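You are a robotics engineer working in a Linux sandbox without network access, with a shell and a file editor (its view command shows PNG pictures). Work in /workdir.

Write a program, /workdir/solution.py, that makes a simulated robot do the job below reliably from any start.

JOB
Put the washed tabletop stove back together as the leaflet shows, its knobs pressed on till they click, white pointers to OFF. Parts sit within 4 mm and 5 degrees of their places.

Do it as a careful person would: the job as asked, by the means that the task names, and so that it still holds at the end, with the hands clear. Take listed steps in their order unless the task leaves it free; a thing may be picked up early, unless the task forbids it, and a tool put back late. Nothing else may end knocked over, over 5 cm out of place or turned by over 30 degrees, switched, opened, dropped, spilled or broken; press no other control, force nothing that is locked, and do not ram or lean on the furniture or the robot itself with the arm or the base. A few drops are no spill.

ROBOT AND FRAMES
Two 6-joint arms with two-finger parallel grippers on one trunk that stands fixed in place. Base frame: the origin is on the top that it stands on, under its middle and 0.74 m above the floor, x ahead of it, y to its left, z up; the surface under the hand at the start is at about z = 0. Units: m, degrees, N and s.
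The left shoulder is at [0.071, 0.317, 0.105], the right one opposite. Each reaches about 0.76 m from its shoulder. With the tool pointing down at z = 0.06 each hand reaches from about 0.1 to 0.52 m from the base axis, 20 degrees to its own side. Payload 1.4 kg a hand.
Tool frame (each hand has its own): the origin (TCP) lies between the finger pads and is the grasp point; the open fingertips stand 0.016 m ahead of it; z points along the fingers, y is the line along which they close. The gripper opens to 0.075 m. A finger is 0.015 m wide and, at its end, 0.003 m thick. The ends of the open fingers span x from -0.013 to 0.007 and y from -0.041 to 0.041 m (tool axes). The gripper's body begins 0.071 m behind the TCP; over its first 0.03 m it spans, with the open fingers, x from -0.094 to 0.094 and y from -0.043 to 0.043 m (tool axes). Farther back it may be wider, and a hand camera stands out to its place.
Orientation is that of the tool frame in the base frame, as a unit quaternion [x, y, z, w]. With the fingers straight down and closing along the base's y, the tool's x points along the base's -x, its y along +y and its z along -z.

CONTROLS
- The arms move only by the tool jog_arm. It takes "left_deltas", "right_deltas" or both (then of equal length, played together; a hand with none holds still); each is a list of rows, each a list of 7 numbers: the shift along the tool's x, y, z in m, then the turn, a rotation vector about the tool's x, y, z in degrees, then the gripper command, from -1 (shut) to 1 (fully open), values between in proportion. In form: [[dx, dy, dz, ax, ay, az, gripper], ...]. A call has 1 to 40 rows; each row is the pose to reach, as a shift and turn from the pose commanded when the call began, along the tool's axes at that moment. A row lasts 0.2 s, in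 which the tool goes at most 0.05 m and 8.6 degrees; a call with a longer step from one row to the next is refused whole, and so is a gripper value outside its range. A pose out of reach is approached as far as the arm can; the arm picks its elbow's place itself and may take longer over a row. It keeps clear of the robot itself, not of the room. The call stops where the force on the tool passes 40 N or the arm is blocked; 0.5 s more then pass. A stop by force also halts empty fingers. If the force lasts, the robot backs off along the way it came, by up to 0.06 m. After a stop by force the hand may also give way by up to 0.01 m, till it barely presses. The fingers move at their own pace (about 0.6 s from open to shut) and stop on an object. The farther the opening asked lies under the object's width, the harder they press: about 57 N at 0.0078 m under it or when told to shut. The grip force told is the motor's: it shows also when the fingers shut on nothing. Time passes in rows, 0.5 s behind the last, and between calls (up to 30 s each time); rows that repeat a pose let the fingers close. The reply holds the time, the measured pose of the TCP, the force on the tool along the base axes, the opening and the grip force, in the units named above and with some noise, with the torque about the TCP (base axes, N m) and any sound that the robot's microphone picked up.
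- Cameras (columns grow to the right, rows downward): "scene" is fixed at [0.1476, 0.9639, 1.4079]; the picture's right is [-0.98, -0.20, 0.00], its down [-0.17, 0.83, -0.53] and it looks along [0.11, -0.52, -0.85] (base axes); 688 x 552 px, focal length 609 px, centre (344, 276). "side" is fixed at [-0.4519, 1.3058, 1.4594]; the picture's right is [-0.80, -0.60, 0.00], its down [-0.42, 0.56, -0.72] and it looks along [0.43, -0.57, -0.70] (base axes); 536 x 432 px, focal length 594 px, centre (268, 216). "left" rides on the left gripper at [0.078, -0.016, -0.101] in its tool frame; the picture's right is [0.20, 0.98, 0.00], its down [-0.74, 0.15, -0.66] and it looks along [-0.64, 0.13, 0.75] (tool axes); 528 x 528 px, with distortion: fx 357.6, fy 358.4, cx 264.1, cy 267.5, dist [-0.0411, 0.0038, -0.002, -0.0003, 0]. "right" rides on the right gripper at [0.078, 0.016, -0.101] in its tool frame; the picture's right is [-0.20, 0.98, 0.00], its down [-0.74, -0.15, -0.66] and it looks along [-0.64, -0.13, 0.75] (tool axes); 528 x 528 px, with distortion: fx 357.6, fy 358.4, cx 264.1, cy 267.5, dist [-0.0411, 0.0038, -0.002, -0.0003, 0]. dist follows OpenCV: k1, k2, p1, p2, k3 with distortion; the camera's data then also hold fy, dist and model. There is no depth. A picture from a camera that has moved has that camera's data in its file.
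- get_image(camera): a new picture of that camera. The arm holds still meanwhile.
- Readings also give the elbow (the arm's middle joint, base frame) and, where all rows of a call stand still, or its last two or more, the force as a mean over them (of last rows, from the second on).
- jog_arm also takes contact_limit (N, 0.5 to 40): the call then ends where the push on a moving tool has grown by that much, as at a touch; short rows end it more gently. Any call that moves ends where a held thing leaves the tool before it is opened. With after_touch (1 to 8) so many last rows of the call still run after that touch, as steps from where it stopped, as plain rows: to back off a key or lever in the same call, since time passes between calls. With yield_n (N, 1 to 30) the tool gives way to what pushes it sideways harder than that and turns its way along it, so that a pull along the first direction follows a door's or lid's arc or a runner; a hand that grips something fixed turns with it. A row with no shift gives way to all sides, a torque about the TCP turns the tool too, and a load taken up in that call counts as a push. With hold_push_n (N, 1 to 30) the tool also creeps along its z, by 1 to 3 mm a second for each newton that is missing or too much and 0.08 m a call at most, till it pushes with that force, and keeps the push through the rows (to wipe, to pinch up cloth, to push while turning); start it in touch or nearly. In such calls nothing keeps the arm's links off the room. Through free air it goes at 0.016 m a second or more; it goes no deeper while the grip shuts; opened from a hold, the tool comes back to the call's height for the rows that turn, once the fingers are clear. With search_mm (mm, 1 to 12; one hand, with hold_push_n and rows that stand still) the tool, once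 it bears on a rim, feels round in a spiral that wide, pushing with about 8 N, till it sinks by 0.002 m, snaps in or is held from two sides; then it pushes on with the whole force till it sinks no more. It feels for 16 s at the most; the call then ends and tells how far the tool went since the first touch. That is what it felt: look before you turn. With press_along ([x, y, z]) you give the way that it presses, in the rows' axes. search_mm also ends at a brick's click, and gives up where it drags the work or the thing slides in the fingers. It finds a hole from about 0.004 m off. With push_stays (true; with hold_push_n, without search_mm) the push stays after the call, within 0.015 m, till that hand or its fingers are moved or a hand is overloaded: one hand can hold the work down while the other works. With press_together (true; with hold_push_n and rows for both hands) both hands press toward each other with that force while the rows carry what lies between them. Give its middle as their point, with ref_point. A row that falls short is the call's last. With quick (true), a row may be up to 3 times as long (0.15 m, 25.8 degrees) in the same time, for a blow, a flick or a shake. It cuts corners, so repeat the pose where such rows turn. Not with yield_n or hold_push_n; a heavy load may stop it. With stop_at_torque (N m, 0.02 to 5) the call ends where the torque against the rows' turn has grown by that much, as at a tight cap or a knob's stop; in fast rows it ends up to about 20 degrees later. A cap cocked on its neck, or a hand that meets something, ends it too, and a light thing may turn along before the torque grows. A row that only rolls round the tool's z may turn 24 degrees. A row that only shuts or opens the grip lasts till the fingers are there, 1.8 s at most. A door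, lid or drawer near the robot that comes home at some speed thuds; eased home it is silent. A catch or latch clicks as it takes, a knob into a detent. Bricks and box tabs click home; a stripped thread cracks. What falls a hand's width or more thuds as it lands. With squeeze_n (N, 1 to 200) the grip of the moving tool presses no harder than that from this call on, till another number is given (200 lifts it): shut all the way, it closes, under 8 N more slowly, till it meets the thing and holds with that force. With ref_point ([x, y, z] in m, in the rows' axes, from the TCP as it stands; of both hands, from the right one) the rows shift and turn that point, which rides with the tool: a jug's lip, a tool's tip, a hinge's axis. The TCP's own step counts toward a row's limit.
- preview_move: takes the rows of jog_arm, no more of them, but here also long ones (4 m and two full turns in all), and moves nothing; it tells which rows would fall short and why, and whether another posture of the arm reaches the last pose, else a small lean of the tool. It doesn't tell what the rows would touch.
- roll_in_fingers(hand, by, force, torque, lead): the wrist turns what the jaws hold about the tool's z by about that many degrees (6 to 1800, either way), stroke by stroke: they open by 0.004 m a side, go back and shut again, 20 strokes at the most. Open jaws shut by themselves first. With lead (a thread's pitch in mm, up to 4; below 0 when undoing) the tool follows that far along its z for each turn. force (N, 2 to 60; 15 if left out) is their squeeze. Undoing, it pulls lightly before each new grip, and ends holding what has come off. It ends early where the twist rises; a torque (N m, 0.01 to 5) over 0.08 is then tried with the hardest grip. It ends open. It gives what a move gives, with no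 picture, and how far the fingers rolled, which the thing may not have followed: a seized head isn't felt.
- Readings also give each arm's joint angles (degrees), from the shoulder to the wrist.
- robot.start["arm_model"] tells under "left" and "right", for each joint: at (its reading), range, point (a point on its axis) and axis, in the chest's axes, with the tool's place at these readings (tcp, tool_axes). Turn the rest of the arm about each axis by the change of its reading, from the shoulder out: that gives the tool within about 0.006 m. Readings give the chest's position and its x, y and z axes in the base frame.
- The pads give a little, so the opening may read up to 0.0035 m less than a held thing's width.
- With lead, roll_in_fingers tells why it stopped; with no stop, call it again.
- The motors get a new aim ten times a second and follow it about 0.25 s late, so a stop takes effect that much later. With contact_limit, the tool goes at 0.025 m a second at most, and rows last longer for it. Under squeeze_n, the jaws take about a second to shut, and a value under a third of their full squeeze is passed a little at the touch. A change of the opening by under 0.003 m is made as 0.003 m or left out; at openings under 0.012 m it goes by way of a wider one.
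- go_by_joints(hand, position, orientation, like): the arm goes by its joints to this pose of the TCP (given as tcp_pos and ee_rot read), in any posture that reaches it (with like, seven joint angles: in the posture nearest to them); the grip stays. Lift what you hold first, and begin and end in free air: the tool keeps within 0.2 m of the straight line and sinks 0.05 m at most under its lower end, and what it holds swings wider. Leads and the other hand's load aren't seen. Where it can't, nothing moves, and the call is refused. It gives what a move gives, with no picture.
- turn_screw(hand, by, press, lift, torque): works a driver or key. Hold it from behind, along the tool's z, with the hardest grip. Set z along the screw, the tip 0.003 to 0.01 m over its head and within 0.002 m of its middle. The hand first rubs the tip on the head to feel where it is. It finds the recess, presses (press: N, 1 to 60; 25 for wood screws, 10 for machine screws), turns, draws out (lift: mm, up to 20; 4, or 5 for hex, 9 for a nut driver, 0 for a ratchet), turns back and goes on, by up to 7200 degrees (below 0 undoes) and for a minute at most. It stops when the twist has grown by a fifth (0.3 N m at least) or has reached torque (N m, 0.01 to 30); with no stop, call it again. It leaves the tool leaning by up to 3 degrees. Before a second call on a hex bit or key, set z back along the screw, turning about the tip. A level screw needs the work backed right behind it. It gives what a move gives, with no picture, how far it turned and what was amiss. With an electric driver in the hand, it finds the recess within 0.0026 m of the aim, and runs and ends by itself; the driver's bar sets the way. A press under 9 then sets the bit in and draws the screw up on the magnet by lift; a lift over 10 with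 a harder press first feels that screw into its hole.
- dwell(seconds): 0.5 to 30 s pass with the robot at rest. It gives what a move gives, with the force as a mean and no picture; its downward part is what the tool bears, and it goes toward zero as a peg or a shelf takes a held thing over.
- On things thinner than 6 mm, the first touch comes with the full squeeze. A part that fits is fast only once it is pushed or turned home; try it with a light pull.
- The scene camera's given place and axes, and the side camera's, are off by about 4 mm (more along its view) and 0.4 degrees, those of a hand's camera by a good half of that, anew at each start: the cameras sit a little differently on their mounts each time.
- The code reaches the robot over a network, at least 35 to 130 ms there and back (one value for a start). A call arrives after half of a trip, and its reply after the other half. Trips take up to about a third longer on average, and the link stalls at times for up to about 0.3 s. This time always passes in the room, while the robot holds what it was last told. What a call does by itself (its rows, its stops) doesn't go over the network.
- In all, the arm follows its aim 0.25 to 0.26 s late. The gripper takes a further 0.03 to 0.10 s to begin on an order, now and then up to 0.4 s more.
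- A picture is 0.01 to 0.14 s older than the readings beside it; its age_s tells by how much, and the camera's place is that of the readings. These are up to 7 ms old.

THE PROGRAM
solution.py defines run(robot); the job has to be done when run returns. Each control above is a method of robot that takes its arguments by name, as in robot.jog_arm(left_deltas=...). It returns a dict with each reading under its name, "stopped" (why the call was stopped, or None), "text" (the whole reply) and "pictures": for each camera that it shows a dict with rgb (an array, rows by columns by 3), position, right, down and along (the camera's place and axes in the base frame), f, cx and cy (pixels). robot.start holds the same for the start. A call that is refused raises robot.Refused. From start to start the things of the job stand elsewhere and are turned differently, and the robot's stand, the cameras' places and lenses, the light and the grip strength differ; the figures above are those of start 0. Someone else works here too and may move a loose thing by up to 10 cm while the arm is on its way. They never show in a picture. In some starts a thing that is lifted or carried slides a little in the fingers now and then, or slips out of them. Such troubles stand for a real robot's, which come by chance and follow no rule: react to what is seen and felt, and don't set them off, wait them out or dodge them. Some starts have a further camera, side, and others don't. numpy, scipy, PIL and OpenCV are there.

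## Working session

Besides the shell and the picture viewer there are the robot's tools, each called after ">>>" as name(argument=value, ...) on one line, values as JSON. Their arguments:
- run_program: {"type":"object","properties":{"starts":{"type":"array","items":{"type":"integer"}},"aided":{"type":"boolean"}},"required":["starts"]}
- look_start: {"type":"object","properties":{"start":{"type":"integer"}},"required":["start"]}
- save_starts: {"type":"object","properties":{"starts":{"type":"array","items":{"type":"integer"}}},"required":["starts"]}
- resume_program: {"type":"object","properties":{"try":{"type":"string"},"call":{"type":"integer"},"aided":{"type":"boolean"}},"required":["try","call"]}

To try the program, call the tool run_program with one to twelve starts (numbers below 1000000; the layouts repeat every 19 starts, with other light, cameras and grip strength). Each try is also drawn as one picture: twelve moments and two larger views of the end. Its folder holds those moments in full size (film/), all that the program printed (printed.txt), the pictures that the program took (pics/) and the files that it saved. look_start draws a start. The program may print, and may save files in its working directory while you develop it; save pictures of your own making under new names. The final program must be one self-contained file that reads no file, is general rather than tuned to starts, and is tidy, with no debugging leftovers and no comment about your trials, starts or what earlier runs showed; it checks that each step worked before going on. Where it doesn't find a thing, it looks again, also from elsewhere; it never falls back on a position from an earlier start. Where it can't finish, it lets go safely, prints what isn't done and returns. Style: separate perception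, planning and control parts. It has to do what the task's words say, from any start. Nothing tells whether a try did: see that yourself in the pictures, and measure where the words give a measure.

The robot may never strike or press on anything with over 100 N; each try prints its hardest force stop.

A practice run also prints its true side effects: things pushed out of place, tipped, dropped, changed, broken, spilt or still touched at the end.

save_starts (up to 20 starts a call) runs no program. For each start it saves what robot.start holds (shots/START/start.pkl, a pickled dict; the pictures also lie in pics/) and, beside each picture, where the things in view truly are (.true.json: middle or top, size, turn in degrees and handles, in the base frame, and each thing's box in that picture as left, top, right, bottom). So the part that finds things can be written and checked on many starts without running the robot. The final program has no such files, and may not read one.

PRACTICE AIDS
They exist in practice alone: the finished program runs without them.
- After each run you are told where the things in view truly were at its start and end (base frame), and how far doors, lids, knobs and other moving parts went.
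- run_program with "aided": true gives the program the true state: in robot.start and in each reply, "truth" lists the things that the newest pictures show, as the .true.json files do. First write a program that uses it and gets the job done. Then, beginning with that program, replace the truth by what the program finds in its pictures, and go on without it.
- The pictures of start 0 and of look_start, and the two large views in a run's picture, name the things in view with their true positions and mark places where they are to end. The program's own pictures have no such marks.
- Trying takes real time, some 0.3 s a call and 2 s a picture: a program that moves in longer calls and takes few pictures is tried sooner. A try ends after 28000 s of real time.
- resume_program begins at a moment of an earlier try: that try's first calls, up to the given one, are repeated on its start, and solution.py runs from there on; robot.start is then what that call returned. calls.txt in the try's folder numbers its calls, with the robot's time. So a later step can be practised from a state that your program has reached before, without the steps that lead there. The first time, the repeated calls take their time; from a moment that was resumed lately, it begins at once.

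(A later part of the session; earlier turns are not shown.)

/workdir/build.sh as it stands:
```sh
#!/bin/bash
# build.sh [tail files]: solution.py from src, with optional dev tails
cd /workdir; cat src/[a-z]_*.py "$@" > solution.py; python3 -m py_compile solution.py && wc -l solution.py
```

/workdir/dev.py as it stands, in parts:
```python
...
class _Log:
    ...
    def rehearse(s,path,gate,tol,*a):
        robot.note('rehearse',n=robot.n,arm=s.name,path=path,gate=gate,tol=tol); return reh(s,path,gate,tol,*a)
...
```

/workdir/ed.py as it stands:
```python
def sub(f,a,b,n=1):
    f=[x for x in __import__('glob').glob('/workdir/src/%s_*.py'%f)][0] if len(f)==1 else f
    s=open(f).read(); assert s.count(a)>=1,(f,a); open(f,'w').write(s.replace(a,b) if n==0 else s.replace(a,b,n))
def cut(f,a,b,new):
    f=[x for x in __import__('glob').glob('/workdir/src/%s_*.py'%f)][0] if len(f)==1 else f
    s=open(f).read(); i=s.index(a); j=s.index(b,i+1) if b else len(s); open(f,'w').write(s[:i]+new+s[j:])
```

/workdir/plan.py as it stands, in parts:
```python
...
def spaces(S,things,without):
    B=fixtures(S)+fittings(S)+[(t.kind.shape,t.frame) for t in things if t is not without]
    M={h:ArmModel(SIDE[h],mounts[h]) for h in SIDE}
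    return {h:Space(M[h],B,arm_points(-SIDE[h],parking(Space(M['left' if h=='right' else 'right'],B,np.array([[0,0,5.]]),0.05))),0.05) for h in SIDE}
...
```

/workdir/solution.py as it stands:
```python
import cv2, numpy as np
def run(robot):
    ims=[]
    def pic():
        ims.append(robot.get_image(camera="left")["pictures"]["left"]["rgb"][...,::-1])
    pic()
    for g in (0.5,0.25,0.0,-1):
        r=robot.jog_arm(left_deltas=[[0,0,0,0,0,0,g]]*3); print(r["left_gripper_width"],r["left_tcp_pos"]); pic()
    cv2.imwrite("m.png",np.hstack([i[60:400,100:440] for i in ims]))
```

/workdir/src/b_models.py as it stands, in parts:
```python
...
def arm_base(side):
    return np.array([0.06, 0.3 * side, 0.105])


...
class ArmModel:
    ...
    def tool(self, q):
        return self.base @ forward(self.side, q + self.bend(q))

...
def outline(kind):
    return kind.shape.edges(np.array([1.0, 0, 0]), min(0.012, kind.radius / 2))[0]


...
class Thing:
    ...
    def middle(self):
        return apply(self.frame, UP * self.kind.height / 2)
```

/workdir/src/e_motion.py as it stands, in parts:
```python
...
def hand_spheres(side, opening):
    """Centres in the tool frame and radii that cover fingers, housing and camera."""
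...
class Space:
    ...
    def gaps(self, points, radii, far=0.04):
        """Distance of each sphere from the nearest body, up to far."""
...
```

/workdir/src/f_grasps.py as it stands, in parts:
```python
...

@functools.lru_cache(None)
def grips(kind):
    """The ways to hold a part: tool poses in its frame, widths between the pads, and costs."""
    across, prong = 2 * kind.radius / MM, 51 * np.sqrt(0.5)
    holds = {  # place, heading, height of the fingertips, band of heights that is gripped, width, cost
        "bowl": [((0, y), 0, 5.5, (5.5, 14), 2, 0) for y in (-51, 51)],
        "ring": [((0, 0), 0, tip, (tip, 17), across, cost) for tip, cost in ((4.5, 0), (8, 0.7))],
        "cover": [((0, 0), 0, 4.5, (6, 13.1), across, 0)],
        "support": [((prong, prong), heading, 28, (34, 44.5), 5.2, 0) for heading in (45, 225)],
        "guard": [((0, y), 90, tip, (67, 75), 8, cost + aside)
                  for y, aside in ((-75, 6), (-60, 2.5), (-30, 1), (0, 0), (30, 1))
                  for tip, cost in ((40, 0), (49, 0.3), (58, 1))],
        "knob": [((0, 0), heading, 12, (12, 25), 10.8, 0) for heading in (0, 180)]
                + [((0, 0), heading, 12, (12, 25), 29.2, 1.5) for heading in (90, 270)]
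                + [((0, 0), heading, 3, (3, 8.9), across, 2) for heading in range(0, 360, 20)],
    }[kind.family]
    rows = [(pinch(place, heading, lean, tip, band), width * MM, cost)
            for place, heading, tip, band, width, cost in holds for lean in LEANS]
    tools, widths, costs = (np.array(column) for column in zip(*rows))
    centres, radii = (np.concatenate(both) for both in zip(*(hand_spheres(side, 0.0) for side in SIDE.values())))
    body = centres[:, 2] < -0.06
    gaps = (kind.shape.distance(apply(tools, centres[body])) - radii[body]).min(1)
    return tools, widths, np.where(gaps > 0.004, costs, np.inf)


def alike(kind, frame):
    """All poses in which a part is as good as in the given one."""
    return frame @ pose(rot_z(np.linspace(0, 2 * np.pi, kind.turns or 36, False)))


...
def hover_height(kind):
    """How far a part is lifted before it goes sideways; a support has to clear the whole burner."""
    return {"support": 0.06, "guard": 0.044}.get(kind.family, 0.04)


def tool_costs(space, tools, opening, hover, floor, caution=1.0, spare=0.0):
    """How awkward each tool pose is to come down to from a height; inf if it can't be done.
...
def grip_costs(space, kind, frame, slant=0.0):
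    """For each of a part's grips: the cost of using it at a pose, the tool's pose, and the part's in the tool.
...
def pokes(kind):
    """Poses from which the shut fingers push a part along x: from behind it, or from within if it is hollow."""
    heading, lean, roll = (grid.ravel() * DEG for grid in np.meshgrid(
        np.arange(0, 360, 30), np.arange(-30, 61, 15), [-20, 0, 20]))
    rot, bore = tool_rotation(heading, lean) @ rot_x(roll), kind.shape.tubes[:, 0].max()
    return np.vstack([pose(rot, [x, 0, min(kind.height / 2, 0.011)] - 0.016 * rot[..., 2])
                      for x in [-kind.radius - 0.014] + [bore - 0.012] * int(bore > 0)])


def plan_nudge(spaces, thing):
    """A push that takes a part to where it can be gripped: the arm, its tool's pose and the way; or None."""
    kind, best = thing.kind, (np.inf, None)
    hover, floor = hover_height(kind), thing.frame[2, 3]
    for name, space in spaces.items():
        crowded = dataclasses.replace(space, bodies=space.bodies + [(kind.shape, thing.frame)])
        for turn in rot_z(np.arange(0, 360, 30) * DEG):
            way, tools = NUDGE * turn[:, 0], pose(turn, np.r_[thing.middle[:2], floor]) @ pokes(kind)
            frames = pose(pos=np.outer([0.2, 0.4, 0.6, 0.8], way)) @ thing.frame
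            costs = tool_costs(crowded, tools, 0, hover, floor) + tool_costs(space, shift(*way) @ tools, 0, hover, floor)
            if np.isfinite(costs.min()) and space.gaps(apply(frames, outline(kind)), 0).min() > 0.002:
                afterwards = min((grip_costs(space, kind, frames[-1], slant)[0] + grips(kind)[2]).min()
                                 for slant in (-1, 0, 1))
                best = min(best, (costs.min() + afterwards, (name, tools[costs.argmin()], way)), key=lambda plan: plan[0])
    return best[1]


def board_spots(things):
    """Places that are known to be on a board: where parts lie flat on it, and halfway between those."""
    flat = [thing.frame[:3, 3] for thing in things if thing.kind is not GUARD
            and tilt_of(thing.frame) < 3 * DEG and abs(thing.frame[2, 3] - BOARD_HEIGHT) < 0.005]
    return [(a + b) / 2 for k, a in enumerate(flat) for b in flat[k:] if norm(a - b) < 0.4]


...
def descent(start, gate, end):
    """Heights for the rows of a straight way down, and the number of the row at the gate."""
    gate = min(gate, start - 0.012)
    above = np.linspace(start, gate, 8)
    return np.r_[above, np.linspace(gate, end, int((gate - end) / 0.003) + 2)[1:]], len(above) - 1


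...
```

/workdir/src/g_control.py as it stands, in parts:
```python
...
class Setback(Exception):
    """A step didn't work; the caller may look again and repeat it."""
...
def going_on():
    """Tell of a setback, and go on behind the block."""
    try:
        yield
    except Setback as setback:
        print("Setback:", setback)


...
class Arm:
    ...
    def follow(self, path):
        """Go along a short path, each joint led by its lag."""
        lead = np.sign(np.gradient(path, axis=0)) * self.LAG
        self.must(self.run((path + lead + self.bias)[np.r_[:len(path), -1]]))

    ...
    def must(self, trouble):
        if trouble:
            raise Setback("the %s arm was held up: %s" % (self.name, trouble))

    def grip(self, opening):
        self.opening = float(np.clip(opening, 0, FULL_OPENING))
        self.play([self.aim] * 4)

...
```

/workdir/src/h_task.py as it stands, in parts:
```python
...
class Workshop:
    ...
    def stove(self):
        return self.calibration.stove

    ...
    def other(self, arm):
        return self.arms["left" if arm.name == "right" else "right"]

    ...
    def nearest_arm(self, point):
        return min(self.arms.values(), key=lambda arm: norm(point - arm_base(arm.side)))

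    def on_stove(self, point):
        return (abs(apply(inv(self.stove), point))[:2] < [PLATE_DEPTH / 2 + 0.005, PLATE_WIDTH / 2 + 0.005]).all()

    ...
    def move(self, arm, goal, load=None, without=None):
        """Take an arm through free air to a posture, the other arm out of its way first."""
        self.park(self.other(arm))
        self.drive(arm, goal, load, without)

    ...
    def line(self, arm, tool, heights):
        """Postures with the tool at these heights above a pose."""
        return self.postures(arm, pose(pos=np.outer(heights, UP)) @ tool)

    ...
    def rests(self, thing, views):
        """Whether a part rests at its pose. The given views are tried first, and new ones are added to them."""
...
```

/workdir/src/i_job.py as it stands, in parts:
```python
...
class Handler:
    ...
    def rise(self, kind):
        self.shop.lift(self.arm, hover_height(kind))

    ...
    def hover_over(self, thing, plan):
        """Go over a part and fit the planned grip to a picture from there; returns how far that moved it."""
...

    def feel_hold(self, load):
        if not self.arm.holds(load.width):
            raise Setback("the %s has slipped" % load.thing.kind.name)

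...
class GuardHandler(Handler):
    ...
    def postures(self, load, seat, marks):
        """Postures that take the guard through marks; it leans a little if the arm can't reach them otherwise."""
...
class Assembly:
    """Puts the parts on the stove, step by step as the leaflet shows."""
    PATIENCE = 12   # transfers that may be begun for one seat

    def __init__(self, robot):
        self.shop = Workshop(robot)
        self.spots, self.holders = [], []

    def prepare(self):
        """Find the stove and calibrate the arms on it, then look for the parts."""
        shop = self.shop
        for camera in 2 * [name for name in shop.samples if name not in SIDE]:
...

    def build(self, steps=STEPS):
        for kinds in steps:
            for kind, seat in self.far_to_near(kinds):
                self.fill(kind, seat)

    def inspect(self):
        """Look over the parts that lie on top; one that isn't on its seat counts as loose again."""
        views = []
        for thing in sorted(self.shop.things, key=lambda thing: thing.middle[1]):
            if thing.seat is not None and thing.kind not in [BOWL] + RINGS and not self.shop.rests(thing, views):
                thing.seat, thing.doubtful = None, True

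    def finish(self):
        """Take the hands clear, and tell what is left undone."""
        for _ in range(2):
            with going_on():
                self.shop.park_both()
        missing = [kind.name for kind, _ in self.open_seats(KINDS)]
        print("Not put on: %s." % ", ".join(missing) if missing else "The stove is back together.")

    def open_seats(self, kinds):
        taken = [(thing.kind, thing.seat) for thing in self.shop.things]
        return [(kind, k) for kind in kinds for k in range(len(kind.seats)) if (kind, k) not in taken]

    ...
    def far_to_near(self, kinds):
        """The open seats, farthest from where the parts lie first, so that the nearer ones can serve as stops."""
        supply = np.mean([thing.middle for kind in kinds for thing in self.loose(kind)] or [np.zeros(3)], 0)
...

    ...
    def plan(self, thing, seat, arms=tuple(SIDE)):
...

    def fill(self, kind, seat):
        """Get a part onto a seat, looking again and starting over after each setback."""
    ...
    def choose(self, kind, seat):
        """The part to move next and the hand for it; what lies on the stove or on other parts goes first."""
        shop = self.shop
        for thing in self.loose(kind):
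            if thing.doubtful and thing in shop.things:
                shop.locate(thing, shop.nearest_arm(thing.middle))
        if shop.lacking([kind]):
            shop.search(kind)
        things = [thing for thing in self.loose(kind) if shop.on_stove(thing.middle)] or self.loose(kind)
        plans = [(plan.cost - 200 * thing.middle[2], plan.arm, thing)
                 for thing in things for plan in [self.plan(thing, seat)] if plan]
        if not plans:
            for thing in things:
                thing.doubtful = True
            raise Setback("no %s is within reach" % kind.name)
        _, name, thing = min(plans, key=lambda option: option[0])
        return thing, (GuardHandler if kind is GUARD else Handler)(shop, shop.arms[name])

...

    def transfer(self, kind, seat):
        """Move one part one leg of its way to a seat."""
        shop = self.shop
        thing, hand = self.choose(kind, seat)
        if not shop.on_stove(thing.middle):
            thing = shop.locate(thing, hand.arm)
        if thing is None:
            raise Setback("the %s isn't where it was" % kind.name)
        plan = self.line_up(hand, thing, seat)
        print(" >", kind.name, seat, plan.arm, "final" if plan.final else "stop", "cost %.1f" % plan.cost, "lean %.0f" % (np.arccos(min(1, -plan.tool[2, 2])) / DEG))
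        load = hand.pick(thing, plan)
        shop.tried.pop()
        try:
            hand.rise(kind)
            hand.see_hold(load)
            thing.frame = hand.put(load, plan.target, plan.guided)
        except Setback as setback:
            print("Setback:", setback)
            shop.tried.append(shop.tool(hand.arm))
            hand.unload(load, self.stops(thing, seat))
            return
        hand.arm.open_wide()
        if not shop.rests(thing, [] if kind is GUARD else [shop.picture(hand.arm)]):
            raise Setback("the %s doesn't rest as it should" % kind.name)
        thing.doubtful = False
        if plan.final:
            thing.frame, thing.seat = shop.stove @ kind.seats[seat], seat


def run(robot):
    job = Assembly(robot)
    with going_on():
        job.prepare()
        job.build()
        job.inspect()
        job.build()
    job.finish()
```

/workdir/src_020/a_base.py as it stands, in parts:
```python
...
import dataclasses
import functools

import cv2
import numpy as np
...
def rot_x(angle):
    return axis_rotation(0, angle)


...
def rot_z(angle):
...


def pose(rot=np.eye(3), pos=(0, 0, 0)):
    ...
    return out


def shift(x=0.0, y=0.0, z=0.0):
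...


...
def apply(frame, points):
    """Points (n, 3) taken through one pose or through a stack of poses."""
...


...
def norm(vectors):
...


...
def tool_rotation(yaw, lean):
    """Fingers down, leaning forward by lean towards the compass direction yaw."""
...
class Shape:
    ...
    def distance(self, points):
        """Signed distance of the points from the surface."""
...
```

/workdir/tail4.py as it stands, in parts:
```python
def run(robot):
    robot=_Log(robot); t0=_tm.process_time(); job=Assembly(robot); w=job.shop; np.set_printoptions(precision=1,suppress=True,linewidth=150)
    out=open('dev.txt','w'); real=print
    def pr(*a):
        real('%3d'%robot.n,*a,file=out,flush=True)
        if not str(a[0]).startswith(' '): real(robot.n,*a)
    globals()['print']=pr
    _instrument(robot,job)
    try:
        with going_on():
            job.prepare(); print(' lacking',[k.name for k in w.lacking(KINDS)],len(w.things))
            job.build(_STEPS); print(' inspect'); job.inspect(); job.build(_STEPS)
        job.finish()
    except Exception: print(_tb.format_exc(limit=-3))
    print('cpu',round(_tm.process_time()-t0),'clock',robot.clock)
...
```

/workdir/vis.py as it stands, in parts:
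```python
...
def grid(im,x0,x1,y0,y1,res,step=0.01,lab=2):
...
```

```bash
cd /workdir; export OMP_NUM_THREADS=1; cat > e1.py <<'E'
from ed import *
cut('f','''    heading, lean, roll = (grid''','''def board_spots''','''    heading, lean, roll = (grid.ravel() * DEG for grid in np.meshgrid(
        np.arange(0, 360, 30), np.arange(-30, 51, 10), [-20, 0, 20]))
    rot, bore = tool_rotation(heading, lean) @ rot_x(roll), kind.shape.tubes[:, 0].max()
    tools = np.vstack([pose(rot, [x, 0, min(kind.height - 0.003, 0.013)] - 0.012 * rot[..., 2])
                       for x in [-kind.radius - 0.012] + [bore - 0.012] * int(bore > 0)])
    return tools[part_gaps(kind, tools, 0.02) > 0.002]


def plan_nudge(spaces, thing):
    """A push that takes a part to where it can be gripped: the arm, its tool's pose and the way; or None."""
    kind, best = thing.kind, (np.inf, None)
    hover, floor = hover_height(kind), thing.frame[2, 3]
    for (name, space), turn in itertools.product(spaces.items(), rot_z(np.arange(0, 360, 15) * DEG)):
        way, tools = NUDGE * turn[:, 0], pose(turn, np.r_[thing.middle[:2], floor]) @ pokes(kind)
        frames = pose(pos=np.outer([0.2, 0.4, 0.6, 0.8], way)) @ thing.frame
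        if space.gaps(apply(frames, outline(kind)), 0).min() < 0.002:
            continue
        afterwards = min((grip_costs(space, kind, frames[-1], slant)[0] + grips(kind)[2]).min() for slant in (-1, 0, 1))
        if afterwards < best[0]:
            costs = 2 * tool_costs(space, tools, 0, hover, floor) + tool_costs(space, shift(*way) @ tools, 0, hover, floor)
            best = min(best, (costs.min() + afterwards, (name, tools[costs.argmin()], way)), key=lambda plan: plan[0])
    return best[1]


''')
sub('a','import functools\n','import functools\nimport itertools\n')
cut('f','''    centres, radii = (np.concatenate(both)''','''def alike''','''    return tools, widths, np.where(part_gaps(kind, tools, -0.06) > 0.004, costs, np.inf)


''')
sub('f','''@functools.lru_cache(None)
def grips''','''def part_gaps(kind, tools, ahead):
    """How near a shut hand at these poses comes to a part, leaving out what is farther ahead along the tool."""
    centres, radii = (np.concatenate(both) for both in zip(*(hand_spheres(side, 0.0) for side in SIDE.values())))
    counted = centres[:, 2] < ahead
    return (kind.shape.distance(apply(tools, centres[counted])) - radii[counted]).min(1)


@functools.lru_cache(None)
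def grips''')
E
python3 e1.py; python3 t.py
```

```text
020_start147 567 9s [129.96 350.34  19.61] left [ 0. 55.  0.] tip [128.16 321.79  17.73] lean 27.99089071778283 room [ 7.33 18.21 18.15  7.57] own [ 6.91 11.26 17.43 19.46] gap [ 6.91 11.26 17.43 19.46]
   then (np.float64(5.690589976635083), False, np.float64(0.0292), np.float64(8.965128772743705))
020_start134 143 20s [551.17 253.93  16.79] left [-38.89  38.89   0.  ] tip [551.13 253.8   18.31] lean 22.26874449529688 room [12.89 20.37 31.56 23.  ] own [138.87 169.49 178.79 156.55] gap [19.18 19.91 22.44 40.  ]
   then (np.float64(7.602823624325275), False, np.float64(0.047200000000000006), np.float64(29.246827815773656))
020_start134 159 11s [575.13 249.95  14.44] left [14.24 53.13  0.  ] tip [577.11 250.36  15.75] lean 27.99089071778283 room [21.71 29.17 19.79 12.58] own [190.99 216.53 196.85 166.47] gap [25.32 21.06 11.88 11.74]
   then (np.float64(6.1145886307471145), True, np.float64(0.047200000000000006), np.float64(18.60802901404771))
020_start134 199 none
020_start134 215 none
020_start138 214 20s [545.32 146.15  15.54] left [-47.63  27.5    0.  ] tip [573.59 129.21  16.98] lean 27.99089071778283 room [10.3  17.47 41.61 33.66] own [192.   219.5  229.52 212.18] gap [11.48 11.48 38.98 38.98]
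   then (np.float64(7.125548432831353), True, np.float64(0.0383), np.float64(28.11834462561834))
```

```bash
cd /workdir; export OMP_NUM_THREADS=1; cat > e1.py <<'E'
from ed import *
cut('f','def plan_nudge(','def board_spots','''def plan_nudge(space, thing, limit):
    """A push that takes a part to where it is easy to grip, as the tool's pose and its way.

    None if there is none that costs less than the limit.
    """
    kind, hover, floor = thing.kind, hover_height(thing.kind), thing.frame[2, 3]
    best = limit, None
    for turn in rot_z(np.arange(0, 360, 15) * DEG):
        way, tools = NUDGE * turn[:, 0], pose(turn, np.r_[thing.middle[:2], floor]) @ pokes(kind)
        frames = pose(pos=np.outer([0.2, 0.4, 0.6, 0.8], way)) @ thing.frame
        if space.gaps(apply(frames, outline(kind)), 0).min() < 0.002:
            continue
        afterwards = min((grip_costs(space, kind, frames[-1], slant)[0] + grips(kind)[2]).min() for slant in (-1, 0, 1))
        if afterwards < best[0]:
            costs = (afterwards + 2 * tool_costs(space, tools, 0, hover, floor)
                     + tool_costs(space, shift(*way) @ tools, 0, hover, floor))
            best = min(best, (costs.min(), (tools[costs.argmin()], way)), key=lambda option: option[0])
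    return best[1]


''')
sub('i','''    def feel_hold(self, load):''','''    def nudge(self, thing, tool, way):
        """Push a part along the table with the shut fingers."""
        shop, arm, hover = self.shop, self.arm, hover_height(thing.kind)
        arm.grip(0)
        shop.tried.append(tool)
        shop.move(arm, shop.postures(arm, shift(z=hover) @ tool))
        heights, gate = descent(hover, thing.kind.height, 0)
        rows = arm.rehearse(shop.line(arm, tool, heights), gate, 0.003)
        thing.frame, thing.doubtful = shift(*0.7 * way) @ thing.frame, True
        with going_on():
            arm.must(arm.run(rows))
            arm.follow(shop.postures(arm, pose(pos=np.outer(np.linspace(0, 1, 16), way)) @ tool))
            print("   nudged", (shop.tool(arm) - shift(*way) @ tool)[:3, 3] * 1e3)
        self.rise(thing.kind)

    def feel_hold(self, load):''')
sub('i','''    PATIENCE = 12   # transfers that may be begun for one seat
''','''    ROUNDS = 5      # times that the work is taken up, with a look over the stove after each
    PATIENCE = 5    # transfers that may be begun for one seat in a round
    AWKWARD = 14    # a part whose transfer costs more is first pushed to a better place
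''')
cut('i','''    def build(self, steps=STEPS):''','''    def finish(self):''','''    def build(self, steps=STEPS):
        for _ in range(self.ROUNDS):
            with going_on():
                for kinds in steps:
                    for kind, seat in self.far_to_near(kinds):
                        self.fill(kind, seat)
            with going_on():
                self.inspect()
            if not self.open_seats(sum(steps, [])):
                return

    def inspect(self):
        """Look over the parts that aren't hidden; one that isn't on its seat counts as loose again."""
        print(" inspect")
        seated, views = [thing for thing in self.shop.things if thing.seat is not None], []
        for thing in sorted(seated, key=lambda thing: thing.middle[1]):
            hidden = thing.kind in [BOWL] + RINGS and any(
                0.004 < (other.frame - thing.frame)[2, 3] and norm(other.middle - thing.middle) < 0.04 for other in seated)
            if not hidden and not self.shop.rests(thing, views):
                thing.seat, thing.doubtful = None, True

''')
cut('i','''        plans = [(plan.cost - 200''','''    def transfer(self, kind, seat):''','''        if not things:
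            raise Setback("no %s can be found" % kind.name)
        options = [(plan.cost - 200 * thing.middle[2], shop.arms[plan.arm], thing) if plan
                   else (np.inf, shop.nearest_arm(thing.middle), thing)
                   for thing in things for plan in [self.plan(thing, seat)]]
        _, arm, thing = min(options, key=lambda option: option[0])
        return thing, (GuardHandler if kind is GUARD else Handler)(shop, arm)

    def line_up(self, hand, thing, seat):
        """Hover over a part until a picture from there confirms the grip that is planned.

        A part that lies awkwardly is pushed to a better place instead; then there is no plan yet.
        """
        shop = self.shop
        for _ in range(4):
            plan = self.plan(thing, seat, [hand.arm.name])
            cost = plan.cost if plan else np.inf
            if cost > self.AWKWARD and thing.kind is not GUARD and not shop.on_stove(thing.middle):
                push = plan_nudge(shop.space(hand.arm, thing, alone=True), thing, cost + 3)
                print("   nudge", cost, push and push[1] * 1e3)
                if push:
                    hand.nudge(thing, *push)
                    return None
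            if plan is None:
                thing.doubtful = True
                raise Setback("the %s can't be gripped" % thing.kind.name)
            shop.tried.append(plan.tool)
            if hand.hover_over(thing, plan) < 0.008:
                return plan
        raise Setback("the %s doesn't hold still in the pictures" % thing.kind.name)

''')
sub('i','''        plan = self.line_up(hand, thing, seat)
''','''        plan = self.line_up(hand, thing, seat)
        if plan is None:
            return
''')
sub('i','''        job.build()
        job.inspect()
        job.build()
''','''        job.build()
''')
sub('i','''print(" inspect")''','''print("   inspect")''')
sub('/workdir/tail4.py',"job.build(_STEPS); print(' inspect'); job.inspect(); job.build(_STEPS)","job.build(_STEPS)")
E
python3 e1.py; cat > only_pick.py <<'E'
_prep=Assembly.prepare
def _prepare(self):
    global _STEPS
    _prep(self); w=self.shop
    near=[t for t in w.things if t.kind is KNOB and norm((t.middle-arm_base(1))[:2])<0.15]
    _STEPS=[[KNOB]] if near and w.stove[0,3]<0.29 else [RINGS]
Assembly.prepare=_prepare
E
./build.sh dev.py tail4.py only_pick.py; python3 lint.py; python3 -c "
for l in (1,3,5,6,14,15): print(l,[s for s in range(150,230) if s%19==l])"
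```

```text
2724 solution.py
unused itertools
long 2486 134
long 2539 123
long 2644 165
long 2676 168
long 2678 135
long 2692 270
long 2694 169
long 2696 143
long 2703 139
1 [153, 172, 191, 210, 229]
3 [155, 174, 193, 212]
5 [157, 176, 195, 214]
6 [158, 177, 196, 215]
14 [166, 185, 204, 223]
15 [167, 186, 205, 224]
```

```bash
cd /workdir; python3 - <<'E'
from ed import *
sub('a','import itertools\n','')
E
./build.sh dev.py tail4.py only_pick.py
```

```text
2723 solution.py
```

>>> run_program(starts=[153,172,155,157,176,158,166,185,167], aided=true)

```text
start 153: the program ran to its end; ended at 474 s after 180 calls; force stops 0; side effects: none; picture: runs/024_start153/film.png
truly, at the start (base frame, m): green tabletop stove middle [0.31, 0.001, 0.04], turned -87.0 degrees; drip bowl middle [0.475, -0.402, 0.017], turned 78.0 degrees; large flame ring middle [0.455, 0.331, 0.019], turned 151.0 degrees; large flame cover middle [0.352, -0.371, 0.017], turned -90.0 degrees; pot support middle [0.34, 0.5, 0.033], turned -90.0 degrees; drip bowl middle [0.525, -0.611, 0.016], turned -103.0 degrees; small flame ring middle [0.557, 0.372, 0.019], turned 108.0 degrees; small flame cover middle [0.319, -0.468, 0.017], turned 0.0 degrees; pot support middle [0.337, 0.357, 0.033], turned 84.0 degrees; drip bowl middle [0.23, -0.583, 0.017], turned -100.0 degrees; medium flame ring middle [0.549, 0.255, 0.017], turned 38.0 degrees; pot support middle [0.522, 0.54, 0.033], turned -65.0 degrees; wind guard middle [0.396, -0.287, 0.048], turned 0.0 degrees; red stove knob middle [0.155, 0.402, 0.013], turned -71.0 degrees; red stove knob middle [0.178, 0.467, 0.019], turned 9.0 degrees; red stove knob middle [0.198, 0.546, 0.023], turned 132.0 degrees
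truly, at the end (base frame, m): green tabletop stove middle [0.31, 0.001, 0.04], turned -87.0 degrees; drip bowl middle [0.475, -0.402, 0.017], turned 78.0 degrees; large flame ring middle [0.315, 0.147, 0.076], turned 118.0 degrees; large flame cover middle [0.352, -0.371, 0.017], turned -90.0 degrees; pot support middle [0.34, 0.5, 0.033], turned -90.0 degrees; drip bowl middle [0.525, -0.611, 0.016], turned -103.0 degrees; small flame ring middle [0.322, 0.002, 0.076], turned 49.0 degrees; small flame cover middle [0.319, -0.468, 0.017], turned 0.0 degrees; pot support middle [0.337, 0.357, 0.033], turned 84.0 degrees; drip bowl middle [0.23, -0.583, 0.017], turned -100.0 degrees; medium flame ring middle [0.328, -0.144, 0.076], turned 2.0 degrees; pot support middle [0.522, 0.54, 0.033], turned -65.0 degrees; wind guard middle [0.396, -0.287, 0.048], turned 0.0 degrees; red stove knob middle [0.155, 0.402, 0.013], turned -71.0 degrees; red stove knob middle [0.178, 0.467, 0.019], turned 9.0 degrees; red stove knob middle [0.198, 0.546, 0.023], turned 132.0 degrees
180 Not put on: drip bowl, drip bowl, drip bowl, large flame cover, small flame cover, medium flame cover, pot support, pot support, pot support, wind guard, knob, knob, knob.
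180 cpu 63 clock 473.7

start 172: the program ran to its end; ended at 5428 s after 1394 calls; force stops 0; side effects: none; picture: runs/024_start172/film.png
truly, at the start (base frame, m): green tabletop stove middle [0.31, 0.001, 0.04], turned -87.0 degrees; drip bowl middle [0.475, -0.402, 0.017], turned 78.0 degrees; large flame ring middle [0.455, 0.331, 0.019], turned 151.0 degrees; large flame cover middle [0.352, -0.371, 0.017], turned -90.0 degrees; pot support middle [0.34, 0.5, 0.033], turned -90.0 degrees; drip bowl middle [0.525, -0.611, 0.016], turned -103.0 degrees; small flame ring middle [0.557, 0.372, 0.019], turned 108.0 degrees; small flame cover middle [0.319, -0.468, 0.017], turned 0.0 degrees; pot support middle [0.337, 0.357, 0.033], turned 84.0 degrees; drip bowl middle [0.23, -0.583, 0.017], turned -100.0 degrees; medium flame ring middle [0.549, 0.255, 0.017], turned 38.0 degrees; medium flame cover middle [0.262, -0.352, 0.017], turned -90.0 degrees; pot support middle [0.522, 0.54, 0.033], turned -65.0 degrees; wind guard middle [0.396, -0.287, 0.048], turned 0.0 degrees; red stove knob middle [0.155, 0.402, 0.013], turned -71.0 degrees; red stove knob middle [0.178, 0.467, 0.019], turned 9.0 degrees
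truly, at the end (base frame, m): green tabletop stove middle [0.31, 0.001, 0.04], turned -87.0 degrees; drip bowl middle [0.475, -0.402, 0.017], turned 78.0 degrees; large flame ring middle [0.455, 0.331, 0.019], turned 151.0 degrees; large flame cover middle [0.352, -0.371, 0.017], turned -90.0 degrees; pot support middle [0.34, 0.5, 0.033], turned -90.0 degrees; drip bowl middle [0.525, -0.611, 0.016], turned -103.0 degrees; small flame ring middle [0.557, 0.372, 0.019], turned 108.0 degrees; small flame cover middle [0.319, -0.468, 0.017], turned 0.0 degrees; pot support middle [0.337, 0.357, 0.033], turned 83.0 degrees; drip bowl middle [0.23, -0.583, 0.017], turned -100.0 degrees; medium flame ring middle [0.466, 0.211, 0.009], turned 24.0 degrees; medium flame cover middle [0.262, -0.352, 0.017], turned -90.0 degrees; pot support middle [0.522, 0.54, 0.033], turned -65.0 degrees; wind guard middle [0.396, -0.287, 0.048], turned 0.0 degrees; red stove knob middle [0.155, 0.402, 0.013], turned -71.0 degrees; red stove knob middle [0.178, 0.467, 0.019], turned 9.0 degrees
74 Setback: the fingers missed the medium flame ring
135 Setback: no medium flame ring can be found
191 Setback: no medium flame ring can be found
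249 Setback: no medium flame ring can be found
303 Setback: no medium flame ring can be found
303 Setback: no medium flame ring could be put on
361 Setback: the medium flame ring isn't where it was
419 Setback: no medium flame ring can be found
477 Setback: no medium flame ring can be found
531 Setback: no medium flame ring can be found
589 Setback: no medium flame ring can be found
589 Setback: no medium flame ring could be put on
641 Setback: no medium flame ring can be found
693 Setback: the medium flame ring isn't where it was
751 Setback: no medium flame ring can be found
809 Setback: no medium flame ring can be found
857 Setback: no medium flame ring can be found
857 Setback: no medium flame ring could be put on
907 Setback: no medium flame ring can be found
965 Setback: no medium flame ring can be found
1019 Setback: no medium flame ring can be found
1073 Setback: no medium flame ring can be found
1131 Setback: no medium flame ring can be found
1131 Setback: no medium flame ring could be put on
1179 Setback: the medium flame ring isn't where it was
1237 Setback: no medium flame ring can be found
1283 Setback: no medium flame ring can be found
1341 Setback: no medium flame ring can be found
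1393 Setback: no medium flame ring can be found
1393 Setback: no medium flame ring could be put on
1394 Not put on: drip bowl, drip bowl, drip bowl, large flame ring, small flame ring, medium flame ring, large flame cover, small flame cover, medium flame cover, pot support, pot support, pot support, wind guard, knob, knob, knob.
1394 cpu 2564 clock 5428.4

start 155: the program ran to its end; ended at 575 s after 226 calls; force stops 0; side effects: none; picture: runs/024_start155/film.png
truly, at the start (base frame, m): green tabletop stove middle [0.33, -0.195, 0.04], turned -86.0 degrees; drip bowl middle [0.569, -0.682, 0.017], turned 169.0 degrees; large flame ring middle [0.558, 0.059, 0.016], turned 12.0 degrees; large flame cover middle [0.358, -0.773, 0.017], turned 152.0 degrees; pot support middle [0.369, 0.323, 0.033], turned -178.0 degrees; drip bowl middle [0.481, -0.815, 0.015], turned -169.0 degrees; small flame ring middle [0.45, 0.157, 0.019], turned -179.0 degrees; small flame cover middle [0.362, -0.651, 0.017], turned -83.0 degrees; pot support middle [0.34, 0.14, 0.033], turned -90.0 degrees; drip bowl middle [0.214, -0.763, 0.017], turned -64.0 degrees; medium flame ring middle [0.465, 0.098, 0.019], turned -90.0 degrees; medium flame cover middle [0.256, -0.545, 0.017], turned -91.0 degrees; pot support middle [0.515, 0.279, 0.033], turned 86.0 degrees; wind guard middle [0.393, -0.484, 0.048], turned -1.0 degrees; red stove knob middle [0.221, 0.25, 0.023], turned -19.0 degrees; red stove knob middle [0.142, 0.166, 0.013], turned -14.0 degrees
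truly, at the end (base frame, m): green tabletop stove middle [0.33, -0.195, 0.04], turned -86.0 degrees; drip bowl middle [0.569, -0.682, 0.017], turned 169.0 degrees; large flame ring middle [0.331, -0.05, 0.076], turned 89.0 degrees; large flame cover middle [0.358, -0.773, 0.017], turned 152.0 degrees; pot support middle [0.369, 0.323, 0.033], turned -178.0 degrees; drip bowl middle [0.481, -0.815, 0.015], turned -169.0 degrees; small flame ring middle [0.341, -0.195, 0.076], turned 114.0 degrees; small flame cover middle [0.362, -0.651, 0.017], turned -83.0 degrees; pot support middle [0.259, 0.143, 0.033], turned -90.0 degrees; drip bowl middle [0.214, -0.763, 0.017], turned -64.0 degrees; medium flame ring middle [0.352, -0.339, 0.076], turned -138.0 degrees; medium flame cover middle [0.256, -0.545, 0.017], turned -91.0 degrees; pot support middle [0.515, 0.279, 0.033], turned 86.0 degrees; wind guard middle [0.393, -0.484, 0.048], turned -1.0 degrees; red stove knob middle [0.221, 0.25, 0.023], turned -19.0 degrees; red stove knob middle [0.142, 0.166, 0.013], turned -14.0 degrees
226 Not put on: drip bowl, drip bowl, drip bowl, large flame cover, small flame cover, medium flame cover, pot support, pot support, pot support, wind guard, knob, knob, knob.
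226 cpu 87 clock 574.8

start 157: the program ran to its end; ended at 701 s after 262 calls; force stops 0; side effects: none; picture: runs/024_start157/film.png
truly, at the start (base frame, m): green tabletop stove middle [0.329, -0.1, 0.04], turned -86.0 degrees; drip bowl middle [0.537, -0.537, 0.017], turned 9.0 degrees; large flame ring middle [0.544, 0.266, 0.019], turned 109.0 degrees; large flame cover middle [0.387, -0.501, 0.017], turned -129.0 degrees; pot support middle [0.338, 0.456, 0.033], turned 95.0 degrees; drip bowl middle [0.49, -0.685, 0.017], turned 48.0 degrees; small flame ring middle [0.547, 0.148, 0.015], turned -137.0 degrees; small flame cover middle [0.357, -0.694, 0.017], turned 94.0 degrees; pot support middle [0.321, 0.242, 0.033], turned 175.0 degrees; drip bowl middle [0.224, -0.709, 0.017], turned -139.0 degrees; medium flame ring middle [0.465, 0.198, 0.019], turned -90.0 degrees; medium flame cover middle [0.26, -0.478, 0.017], turned -93.0 degrees; pot support middle [0.519, 0.468, 0.032], turned 172.0 degrees; wind guard middle [0.398, -0.42, 0.048], turned -3.0 degrees; red stove knob middle [0.26, 0.354, 0.023], turned 43.0 degrees; red stove knob middle [0.165, 0.229, 0.013], turned -89.0 degrees
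truly, at the end (base frame, m): green tabletop stove middle [0.329, -0.1, 0.04], turned -86.0 degrees; drip bowl middle [0.537, -0.537, 0.017], turned 9.0 degrees; large flame ring middle [0.331, 0.044, 0.076], turned 69.0 degrees; large flame cover middle [0.387, -0.501, 0.017], turned -129.0 degrees; pot support middle [0.338, 0.456, 0.033], turned 95.0 degrees; drip bowl middle [0.49, -0.685, 0.017], turned 48.0 degrees; small flame ring middle [0.34, -0.1, 0.076], turned -154.0 degrees; small flame cover middle [0.357, -0.694, 0.017], turned 94.0 degrees; pot support middle [0.321, 0.242, 0.033], turned 175.0 degrees; drip bowl middle [0.224, -0.709, 0.017], turned -139.0 degrees; medium flame ring middle [0.348, -0.244, 0.076], turned -96.0 degrees; medium flame cover middle [0.26, -0.478, 0.017], turned -93.0 degrees; pot support middle [0.519, 0.468, 0.032], turned 172.0 degrees; wind guard middle [0.398, -0.42, 0.048], turned -3.0 degrees; red stove knob middle [0.26, 0.354, 0.023], turned 43.0 degrees; red stove knob middle [0.165, 0.229, 0.013], turned -89.0 degrees
166 Setback: the small flame ring doesn't rest as it should
173 Setback: the small flame ring isn't where it was
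262 Not put on: drip bowl, drip bowl, drip bowl, large flame cover, small flame cover, medium flame cover, pot support, pot support, pot support, wind guard, knob, knob, knob.
262 cpu 144 clock 701.3

start 176: the program ran to its end; ended at 716 s after 260 calls; force stops 0; side effects: none; picture: runs/024_start176/film.png
truly, at the start (base frame, m): green tabletop stove middle [0.329, -0.1, 0.04], turned -86.0 degrees; drip bowl middle [0.537, -0.537, 0.017], turned 9.0 degrees; large flame ring middle [0.544, 0.266, 0.019], turned 109.0 degrees; large flame cover middle [0.387, -0.501, 0.017], turned -129.0 degrees; pot support middle [0.338, 0.456, 0.033], turned 95.0 degrees; drip bowl middle [0.49, -0.685, 0.017], turned 48.0 degrees; small flame ring middle [0.547, 0.148, 0.015], turned -137.0 degrees; small flame cover middle [0.357, -0.694, 0.017], turned 94.0 degrees; pot support middle [0.321, 0.242, 0.033], turned 175.0 degrees; drip bowl middle [0.224, -0.709, 0.017], turned -139.0 degrees; medium flame ring middle [0.465, 0.198, 0.019], turned -90.0 degrees; medium flame cover middle [0.26, -0.478, 0.017], turned -93.0 degrees; pot support middle [0.519, 0.468, 0.032], turned 172.0 degrees; wind guard middle [0.398, -0.42, 0.048], turned -3.0 degrees; red stove knob middle [0.26, 0.354, 0.023], turned 43.0 degrees; red stove knob middle [0.165, 0.229, 0.013], turned -89.0 degrees
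truly, at the end (base frame, m): green tabletop stove middle [0.329, -0.1, 0.04], turned -86.0 degrees; drip bowl middle [0.537, -0.537, 0.017], turned 9.0 degrees; large flame ring middle [0.331, 0.045, 0.076], turned 63.0 degrees; large flame cover middle [0.387, -0.501, 0.017], turned -129.0 degrees; pot support middle [0.338, 0.456, 0.033], turned 95.0 degrees; drip bowl middle [0.49, -0.685, 0.017], turned 48.0 degrees; small flame ring middle [0.339, -0.099, 0.076], turned -100.0 degrees; small flame cover middle [0.357, -0.694, 0.017], turned 94.0 degrees; pot support middle [0.321, 0.242, 0.033], turned 175.0 degrees; drip bowl middle [0.224, -0.709, 0.017], turned -139.0 degrees; medium flame ring middle [0.349, -0.245, 0.076], turned -96.0 degrees; medium flame cover middle [0.26, -0.478, 0.017], turned -93.0 degrees; pot support middle [0.519, 0.468, 0.032], turned 172.0 degrees; wind guard middle [0.398, -0.42, 0.048], turned -3.0 degrees; red stove knob middle [0.26, 0.354, 0.023], turned 43.0 degrees; red stove knob middle [0.165, 0.229, 0.013], turned -89.0 degrees
260 Not put on: drip bowl, drip bowl, drip bowl, large flame cover, small flame cover, medium flame cover, pot support, pot support, pot support, wind guard, knob, knob, knob.
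260 cpu 113 clock 715.6

start 158: the program ran to its end; ended at 678 s after 248 calls; force stops 0; side effects: none; picture: runs/024_start158/film.png
truly, at the start (base frame, m): green tabletop stove middle [0.271, 0.092, 0.04], turned -88.0 degrees; drip bowl middle [0.529, -0.262, 0.016], turned -90.0 degrees; large flame ring middle [0.418, 0.483, 0.019], turned -89.0 degrees; large flame cover middle [0.27, -0.492, 0.017], turned -15.0 degrees; pot support middle [0.244, 0.642, 0.033], turned 159.0 degrees; drip bowl middle [0.478, -0.416, 0.017], turned 56.0 degrees; small flame ring middle [0.532, 0.5, 0.015], turned 129.0 degrees; small flame cover middle [0.269, -0.334, 0.017], turned 51.0 degrees; pot support middle [0.293, 0.447, 0.033], turned -89.0 degrees; drip bowl middle [0.143, -0.436, 0.017], turned 168.0 degrees; medium flame ring middle [0.419, 0.406, 0.019], turned -89.0 degrees; medium flame cover middle [0.258, -0.247, 0.017], turned -20.0 degrees; pot support middle [0.418, 0.643, 0.033], turned -5.0 degrees; wind guard middle [0.331, -0.188, 0.048], turned 1.0 degrees; red stove knob middle [0.125, 0.416, 0.013], turned 11.0 degrees; red stove knob middle [0.081, 0.473, 0.013], turned 104.0 degrees
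truly, at the end (base frame, m): green tabletop stove middle [0.271, 0.092, 0.04], turned -88.0 degrees; drip bowl middle [0.529, -0.262, 0.016], turned -90.0 degrees; large flame ring middle [0.418, 0.483, 0.019], turned -89.0 degrees; large flame cover middle [0.27, -0.492, 0.017], turned -15.0 degrees; pot support middle [0.244, 0.642, 0.033], turned 159.0 degrees; drip bowl middle [0.478, -0.416, 0.017], turned 56.0 degrees; small flame ring middle [0.532, 0.5, 0.015], turned 129.0 degrees; small flame cover middle [0.269, -0.334, 0.017], turned 51.0 degrees; pot support middle [0.293, 0.447, 0.033], turned -89.0 degrees; drip bowl middle [0.143, -0.436, 0.017], turned 168.0 degrees; medium flame ring middle [0.419, 0.406, 0.019], turned -89.0 degrees; medium flame cover middle [0.258, -0.247, 0.017], turned -20.0 degrees; pot support middle [0.418, 0.643, 0.033], turned -5.0 degrees; wind guard middle [0.331, -0.188, 0.048], turned 1.0 degrees; red stove knob middle [0.181, 0.233, 0.071], turned -89.0 degrees; red stove knob middle [0.186, 0.088, 0.071], turned -88.0 degrees
165 Setback: the knob doesn't go home
248 Not put on: drip bowl, drip bowl, drip bowl, large flame ring, small flame ring, medium flame ring, large flame cover, small flame cover, medium flame cover, pot support, pot support, pot support, wind guard.
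248 cpu 84 clock 677.7

start 166: the program ran to its end; ended at 1779 s after 407 calls; force stops 0; side effects: none; picture: runs/024_start166/film.png
truly, at the start (base frame, m): green tabletop stove middle [0.263, -0.001, 0.04], turned -89.0 degrees; drip bowl middle [0.414, -0.386, 0.017], turned -89.0 degrees; large flame ring middle [0.415, 0.375, 0.019], turned -90.0 degrees; large flame cover middle [0.299, -0.373, 0.017], turned -89.0 degrees; pot support middle [0.29, 0.5, 0.033], turned -90.0 degrees; drip bowl middle [0.361, -0.601, 0.017], turned 70.0 degrees; small flame ring middle [0.508, 0.262, 0.019], turned 117.0 degrees; small flame cover middle [0.24, -0.424, 0.017], turned -89.0 degrees; pot support middle [0.29, 0.34, 0.033], turned -90.0 degrees; drip bowl middle [0.196, -0.557, 0.017], turned 174.0 degrees; medium flame ring middle [0.388, 0.45, 0.019], turned 96.0 degrees; medium flame cover middle [0.208, -0.354, 0.017], turned -89.0 degrees; pot support middle [0.51, 0.528, 0.032], turned -156.0 degrees; wind guard middle [0.343, -0.288, 0.048], turned 1.0 degrees; red stove knob middle [0.129, 0.351, 0.019], turned -165.0 degrees; red stove knob middle [0.086, 0.477, 0.013], turned -167.0 degrees
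truly, at the end (base frame, m): green tabletop stove middle [0.263, -0.001, 0.04], turned -89.0 degrees; drip bowl middle [0.414, -0.386, 0.017], turned -89.0 degrees; large flame ring middle [0.415, 0.375, 0.019], turned -90.0 degrees; large flame cover middle [0.299, -0.373, 0.017], turned -89.0 degrees; pot support middle [0.29, 0.5, 0.033], turned -90.0 degrees; drip bowl middle [0.361, -0.601, 0.017], turned 70.0 degrees; small flame ring middle [0.508, 0.262, 0.019], turned 117.0 degrees; small flame cover middle [0.24, -0.424, 0.017], turned -89.0 degrees; pot support middle [0.29, 0.34, 0.033], turned -90.0 degrees; drip bowl middle [0.196, -0.557, 0.017], turned 174.0 degrees; medium flame ring middle [0.388, 0.45, 0.019], turned 96.0 degrees; medium flame cover middle [0.208, -0.354, 0.017], turned -89.0 degrees; pot support middle [0.51, 0.528, 0.032], turned -156.0 degrees; wind guard middle [0.343, -0.288, 0.048], turned 1.0 degrees; red stove knob middle [0.122, 0.385, 0.016], turned -123.0 degrees; red stove knob middle [0.182, -0.148, 0.071], turned -88.0 degrees
159 Setback: the knob can't be gripped
219 Setback: no knob can be found
226 Setback: no knob can be found
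234 Setback: no knob can be found
234 Setback: no knob could be put on
244 Setback: no knob can be found
252 Setback: no knob can be found
260 Setback: no knob can be found
268 Setback: no knob can be found
276 Setback: no knob can be found
276 Setback: no knob could be put on
286 Setback: no knob can be found
294 Setback: no knob can be found
302 Setback: no knob can be found
310 Setback: no knob can be found
318 Setback: no knob can be found
318 Setback: no knob could be put on
328 Setback: no knob can be found
339 Setback: no knob can be found
346 Setback: no knob can be found
354 Setback: no knob can be found
362 Setback: no knob can be found
362 Setback: no knob could be put on
372 Setback: no knob can be found
380 Setback: no knob can be found
388 Setback: no knob can be found
396 Setback: no knob can be found
404 Setback: no knob can be found
404 Setback: no knob could be put on
407 Not put on: drip bowl, drip bowl, drip bowl, large flame ring, small flame ring, medium flame ring, large flame cover, small flame cover, medium flame cover, pot support, pot support, pot support, wind guard, knob.
407 cpu 805 clock 1779.1

start 185: the program ran to its end; ended at 819 s after 247 calls; force stops 1, the hardest at 40 N; side effects: none; picture: runs/024_start185/film.png
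truly, at the start (base frame, m): green tabletop stove middle [0.263, -0.001, 0.04], turned -89.0 degrees; drip bowl middle [0.414, -0.386, 0.017], turned -89.0 degrees; large flame ring middle [0.415, 0.375, 0.019], turned -90.0 degrees; large flame cover middle [0.299, -0.373, 0.017], turned -89.0 degrees; pot support middle [0.29, 0.5, 0.033], turned -90.0 degrees; drip bowl middle [0.361, -0.601, 0.017], turned 70.0 degrees; small flame ring middle [0.508, 0.262, 0.019], turned 117.0 degrees; small flame cover middle [0.24, -0.424, 0.017], turned -89.0 degrees; pot support middle [0.29, 0.34, 0.033], turned -90.0 degrees; drip bowl middle [0.196, -0.557, 0.017], turned 174.0 degrees; medium flame ring middle [0.388, 0.45, 0.019], turned 96.0 degrees; medium flame cover middle [0.208, -0.354, 0.017], turned -89.0 degrees; pot support middle [0.51, 0.528, 0.032], turned -156.0 degrees; wind guard middle [0.343, -0.288, 0.048], turned 1.0 degrees; red stove knob middle [0.129, 0.351, 0.019], turned -165.0 degrees; red stove knob middle [0.086, 0.477, 0.013], turned -167.0 degrees
truly, at the end (base frame, m): green tabletop stove middle [0.263, -0.001, 0.04], turned -89.0 degrees; drip bowl middle [0.414, -0.386, 0.017], turned -89.0 degrees; large flame ring middle [0.415, 0.375, 0.019], turned -90.0 degrees; large flame cover middle [0.299, -0.373, 0.017], turned -89.0 degrees; pot support middle [0.29, 0.5, 0.033], turned -90.0 degrees; drip bowl middle [0.361, -0.601, 0.017], turned 70.0 degrees; small flame ring middle [0.508, 0.262, 0.019], turned 117.0 degrees; small flame cover middle [0.24, -0.424, 0.017], turned -89.0 degrees; pot support middle [0.29, 0.34, 0.033], turned -90.0 degrees; drip bowl middle [0.196, -0.557, 0.017], turned 174.0 degrees; medium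 flame ring middle [0.388, 0.45, 0.019], turned 96.0 degrees; medium flame cover middle [0.208, -0.354, 0.017], turned -89.0 degrees; pot support middle [0.51, 0.528, 0.032], turned -156.0 degrees; wind guard middle [0.343, -0.288, 0.048], turned 1.0 degrees; red stove knob middle [0.129, 0.351, 0.019], turned -165.0 degrees; red stove knob middle [0.178, -0.003, 0.071], turned -89.0 degrees
102 Setback: the knob isn't under the hand
131 Setback: the knob can't be gripped
135 Setback: the knob can't be gripped
139 Setback: the knob can't be gripped
143 Setback: the knob can't be gripped
147 Setback: the knob can't be gripped
147 Setback: no knob could be put on
155 Setback: the knob can't be gripped
159 Setback: the knob can't be gripped
163 Setback: the knob can't be gripped
167 Setback: the knob can't be gripped
171 Setback: the knob can't be gripped
171 Setback: no knob could be put on
179 Setback: the knob can't be gripped
183 Setback: the knob can't be gripped
187 Setback: the knob can't be gripped
191 Setback: the knob can't be gripped
195 Setback: the knob can't be gripped
195 Setback: no knob could be put on
203 Setback: the knob can't be gripped
207 Setback: the knob can't be gripped
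211 Setback: the knob can't be gripped
215 Setback: the knob can't be gripped
219 Setback: the knob can't be gripped
219 Setback: no knob could be put on
227 Setback: the knob can't be gripped
231 Setback: the knob can't be gripped
235 Setback: the knob can't be gripped
239 Setback: the knob can't be gripped
243 Setback: the knob can't be gripped
243 Setback: no knob could be put on
247 Not put on: drip bowl, drip bowl, drip bowl, large flame ring, small flame ring, medium flame ring, large flame cover, small flame cover, medium flame cover, pot support, pot support, pot support, wind guard, knob.
247 cpu 372 clock 818.5

start 167: the program ran to its end; ended at 475 s after 185 calls; force stops 0; side effects: none; picture: runs/024_start167/film.png
truly, at the start (base frame, m): green tabletop stove middle [0.313, 0.063, 0.04], turned -91.0 degrees; drip bowl middle [0.513, -0.355, 0.017], turned 72.0 degrees; large flame ring middle [0.565, 0.317, 0.016], turned -177.0 degrees; large flame cover middle [0.4, -0.352, 0.017], turned 93.0 degrees; pot support middle [0.34, 0.55, 0.033], turned -90.0 degrees; drip bowl middle [0.503, -0.571, 0.016], turned 72.0 degrees; small flame ring middle [0.535, 0.39, 0.019], turned -90.0 degrees; small flame cover middle [0.292, -0.424, 0.017], turned 60.0 degrees; pot support middle [0.34, 0.39, 0.033], turned -90.0 degrees; drip bowl middle [0.33, -0.55, 0.017], turned -123.0 degrees; medium flame ring middle [0.461, 0.395, 0.019], turned 72.0 degrees; medium flame cover middle [0.262, -0.304, 0.017], turned -92.0 degrees; pot support middle [0.534, 0.61, 0.031], turned -68.0 degrees; wind guard middle [0.399, -0.244, 0.048], turned -2.0 degrees; red stove knob middle [0.154, 0.473, 0.013], turned 58.0 degrees; red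 stove knob middle [0.231, 0.605, 0.023], turned 173.0 degrees
truly, at the end (base frame, m): green tabletop stove middle [0.313, 0.063, 0.04], turned -91.0 degrees; drip bowl middle [0.513, -0.355, 0.017], turned 72.0 degrees; large flame ring middle [0.326, 0.208, 0.076], turned -50.0 degrees; large flame cover middle [0.4, -0.352, 0.017], turned 93.0 degrees; pot support middle [0.34, 0.55, 0.033], turned -90.0 degrees; drip bowl middle [0.503, -0.571, 0.016], turned 72.0 degrees; small flame ring middle [0.324, 0.063, 0.076], turned 105.0 degrees; small flame cover middle [0.292, -0.424, 0.017], turned 60.0 degrees; pot support middle [0.34, 0.39, 0.033], turned -90.0 degrees; drip bowl middle [0.33, -0.55, 0.017], turned -123.0 degrees; medium flame ring middle [0.321, -0.082, 0.076], turned 8.0 degrees; medium flame cover middle [0.262, -0.304, 0.017], turned -92.0 degrees; pot support middle [0.534, 0.61, 0.031], turned -68.0 degrees; wind guard middle [0.399, -0.244, 0.048], turned -2.0 degrees; red stove knob middle [0.154, 0.473, 0.013], turned 58.0 degrees; red stove knob middle [0.231, 0.605, 0.023], turned 173.0 degrees
185 Not put on: drip bowl, drip bowl, drip bowl, large flame cover, small flame cover, medium flame cover, pot support, pot support, pot support, wind guard, knob, knob, knob.
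185 cpu 66 clock 475.1
```

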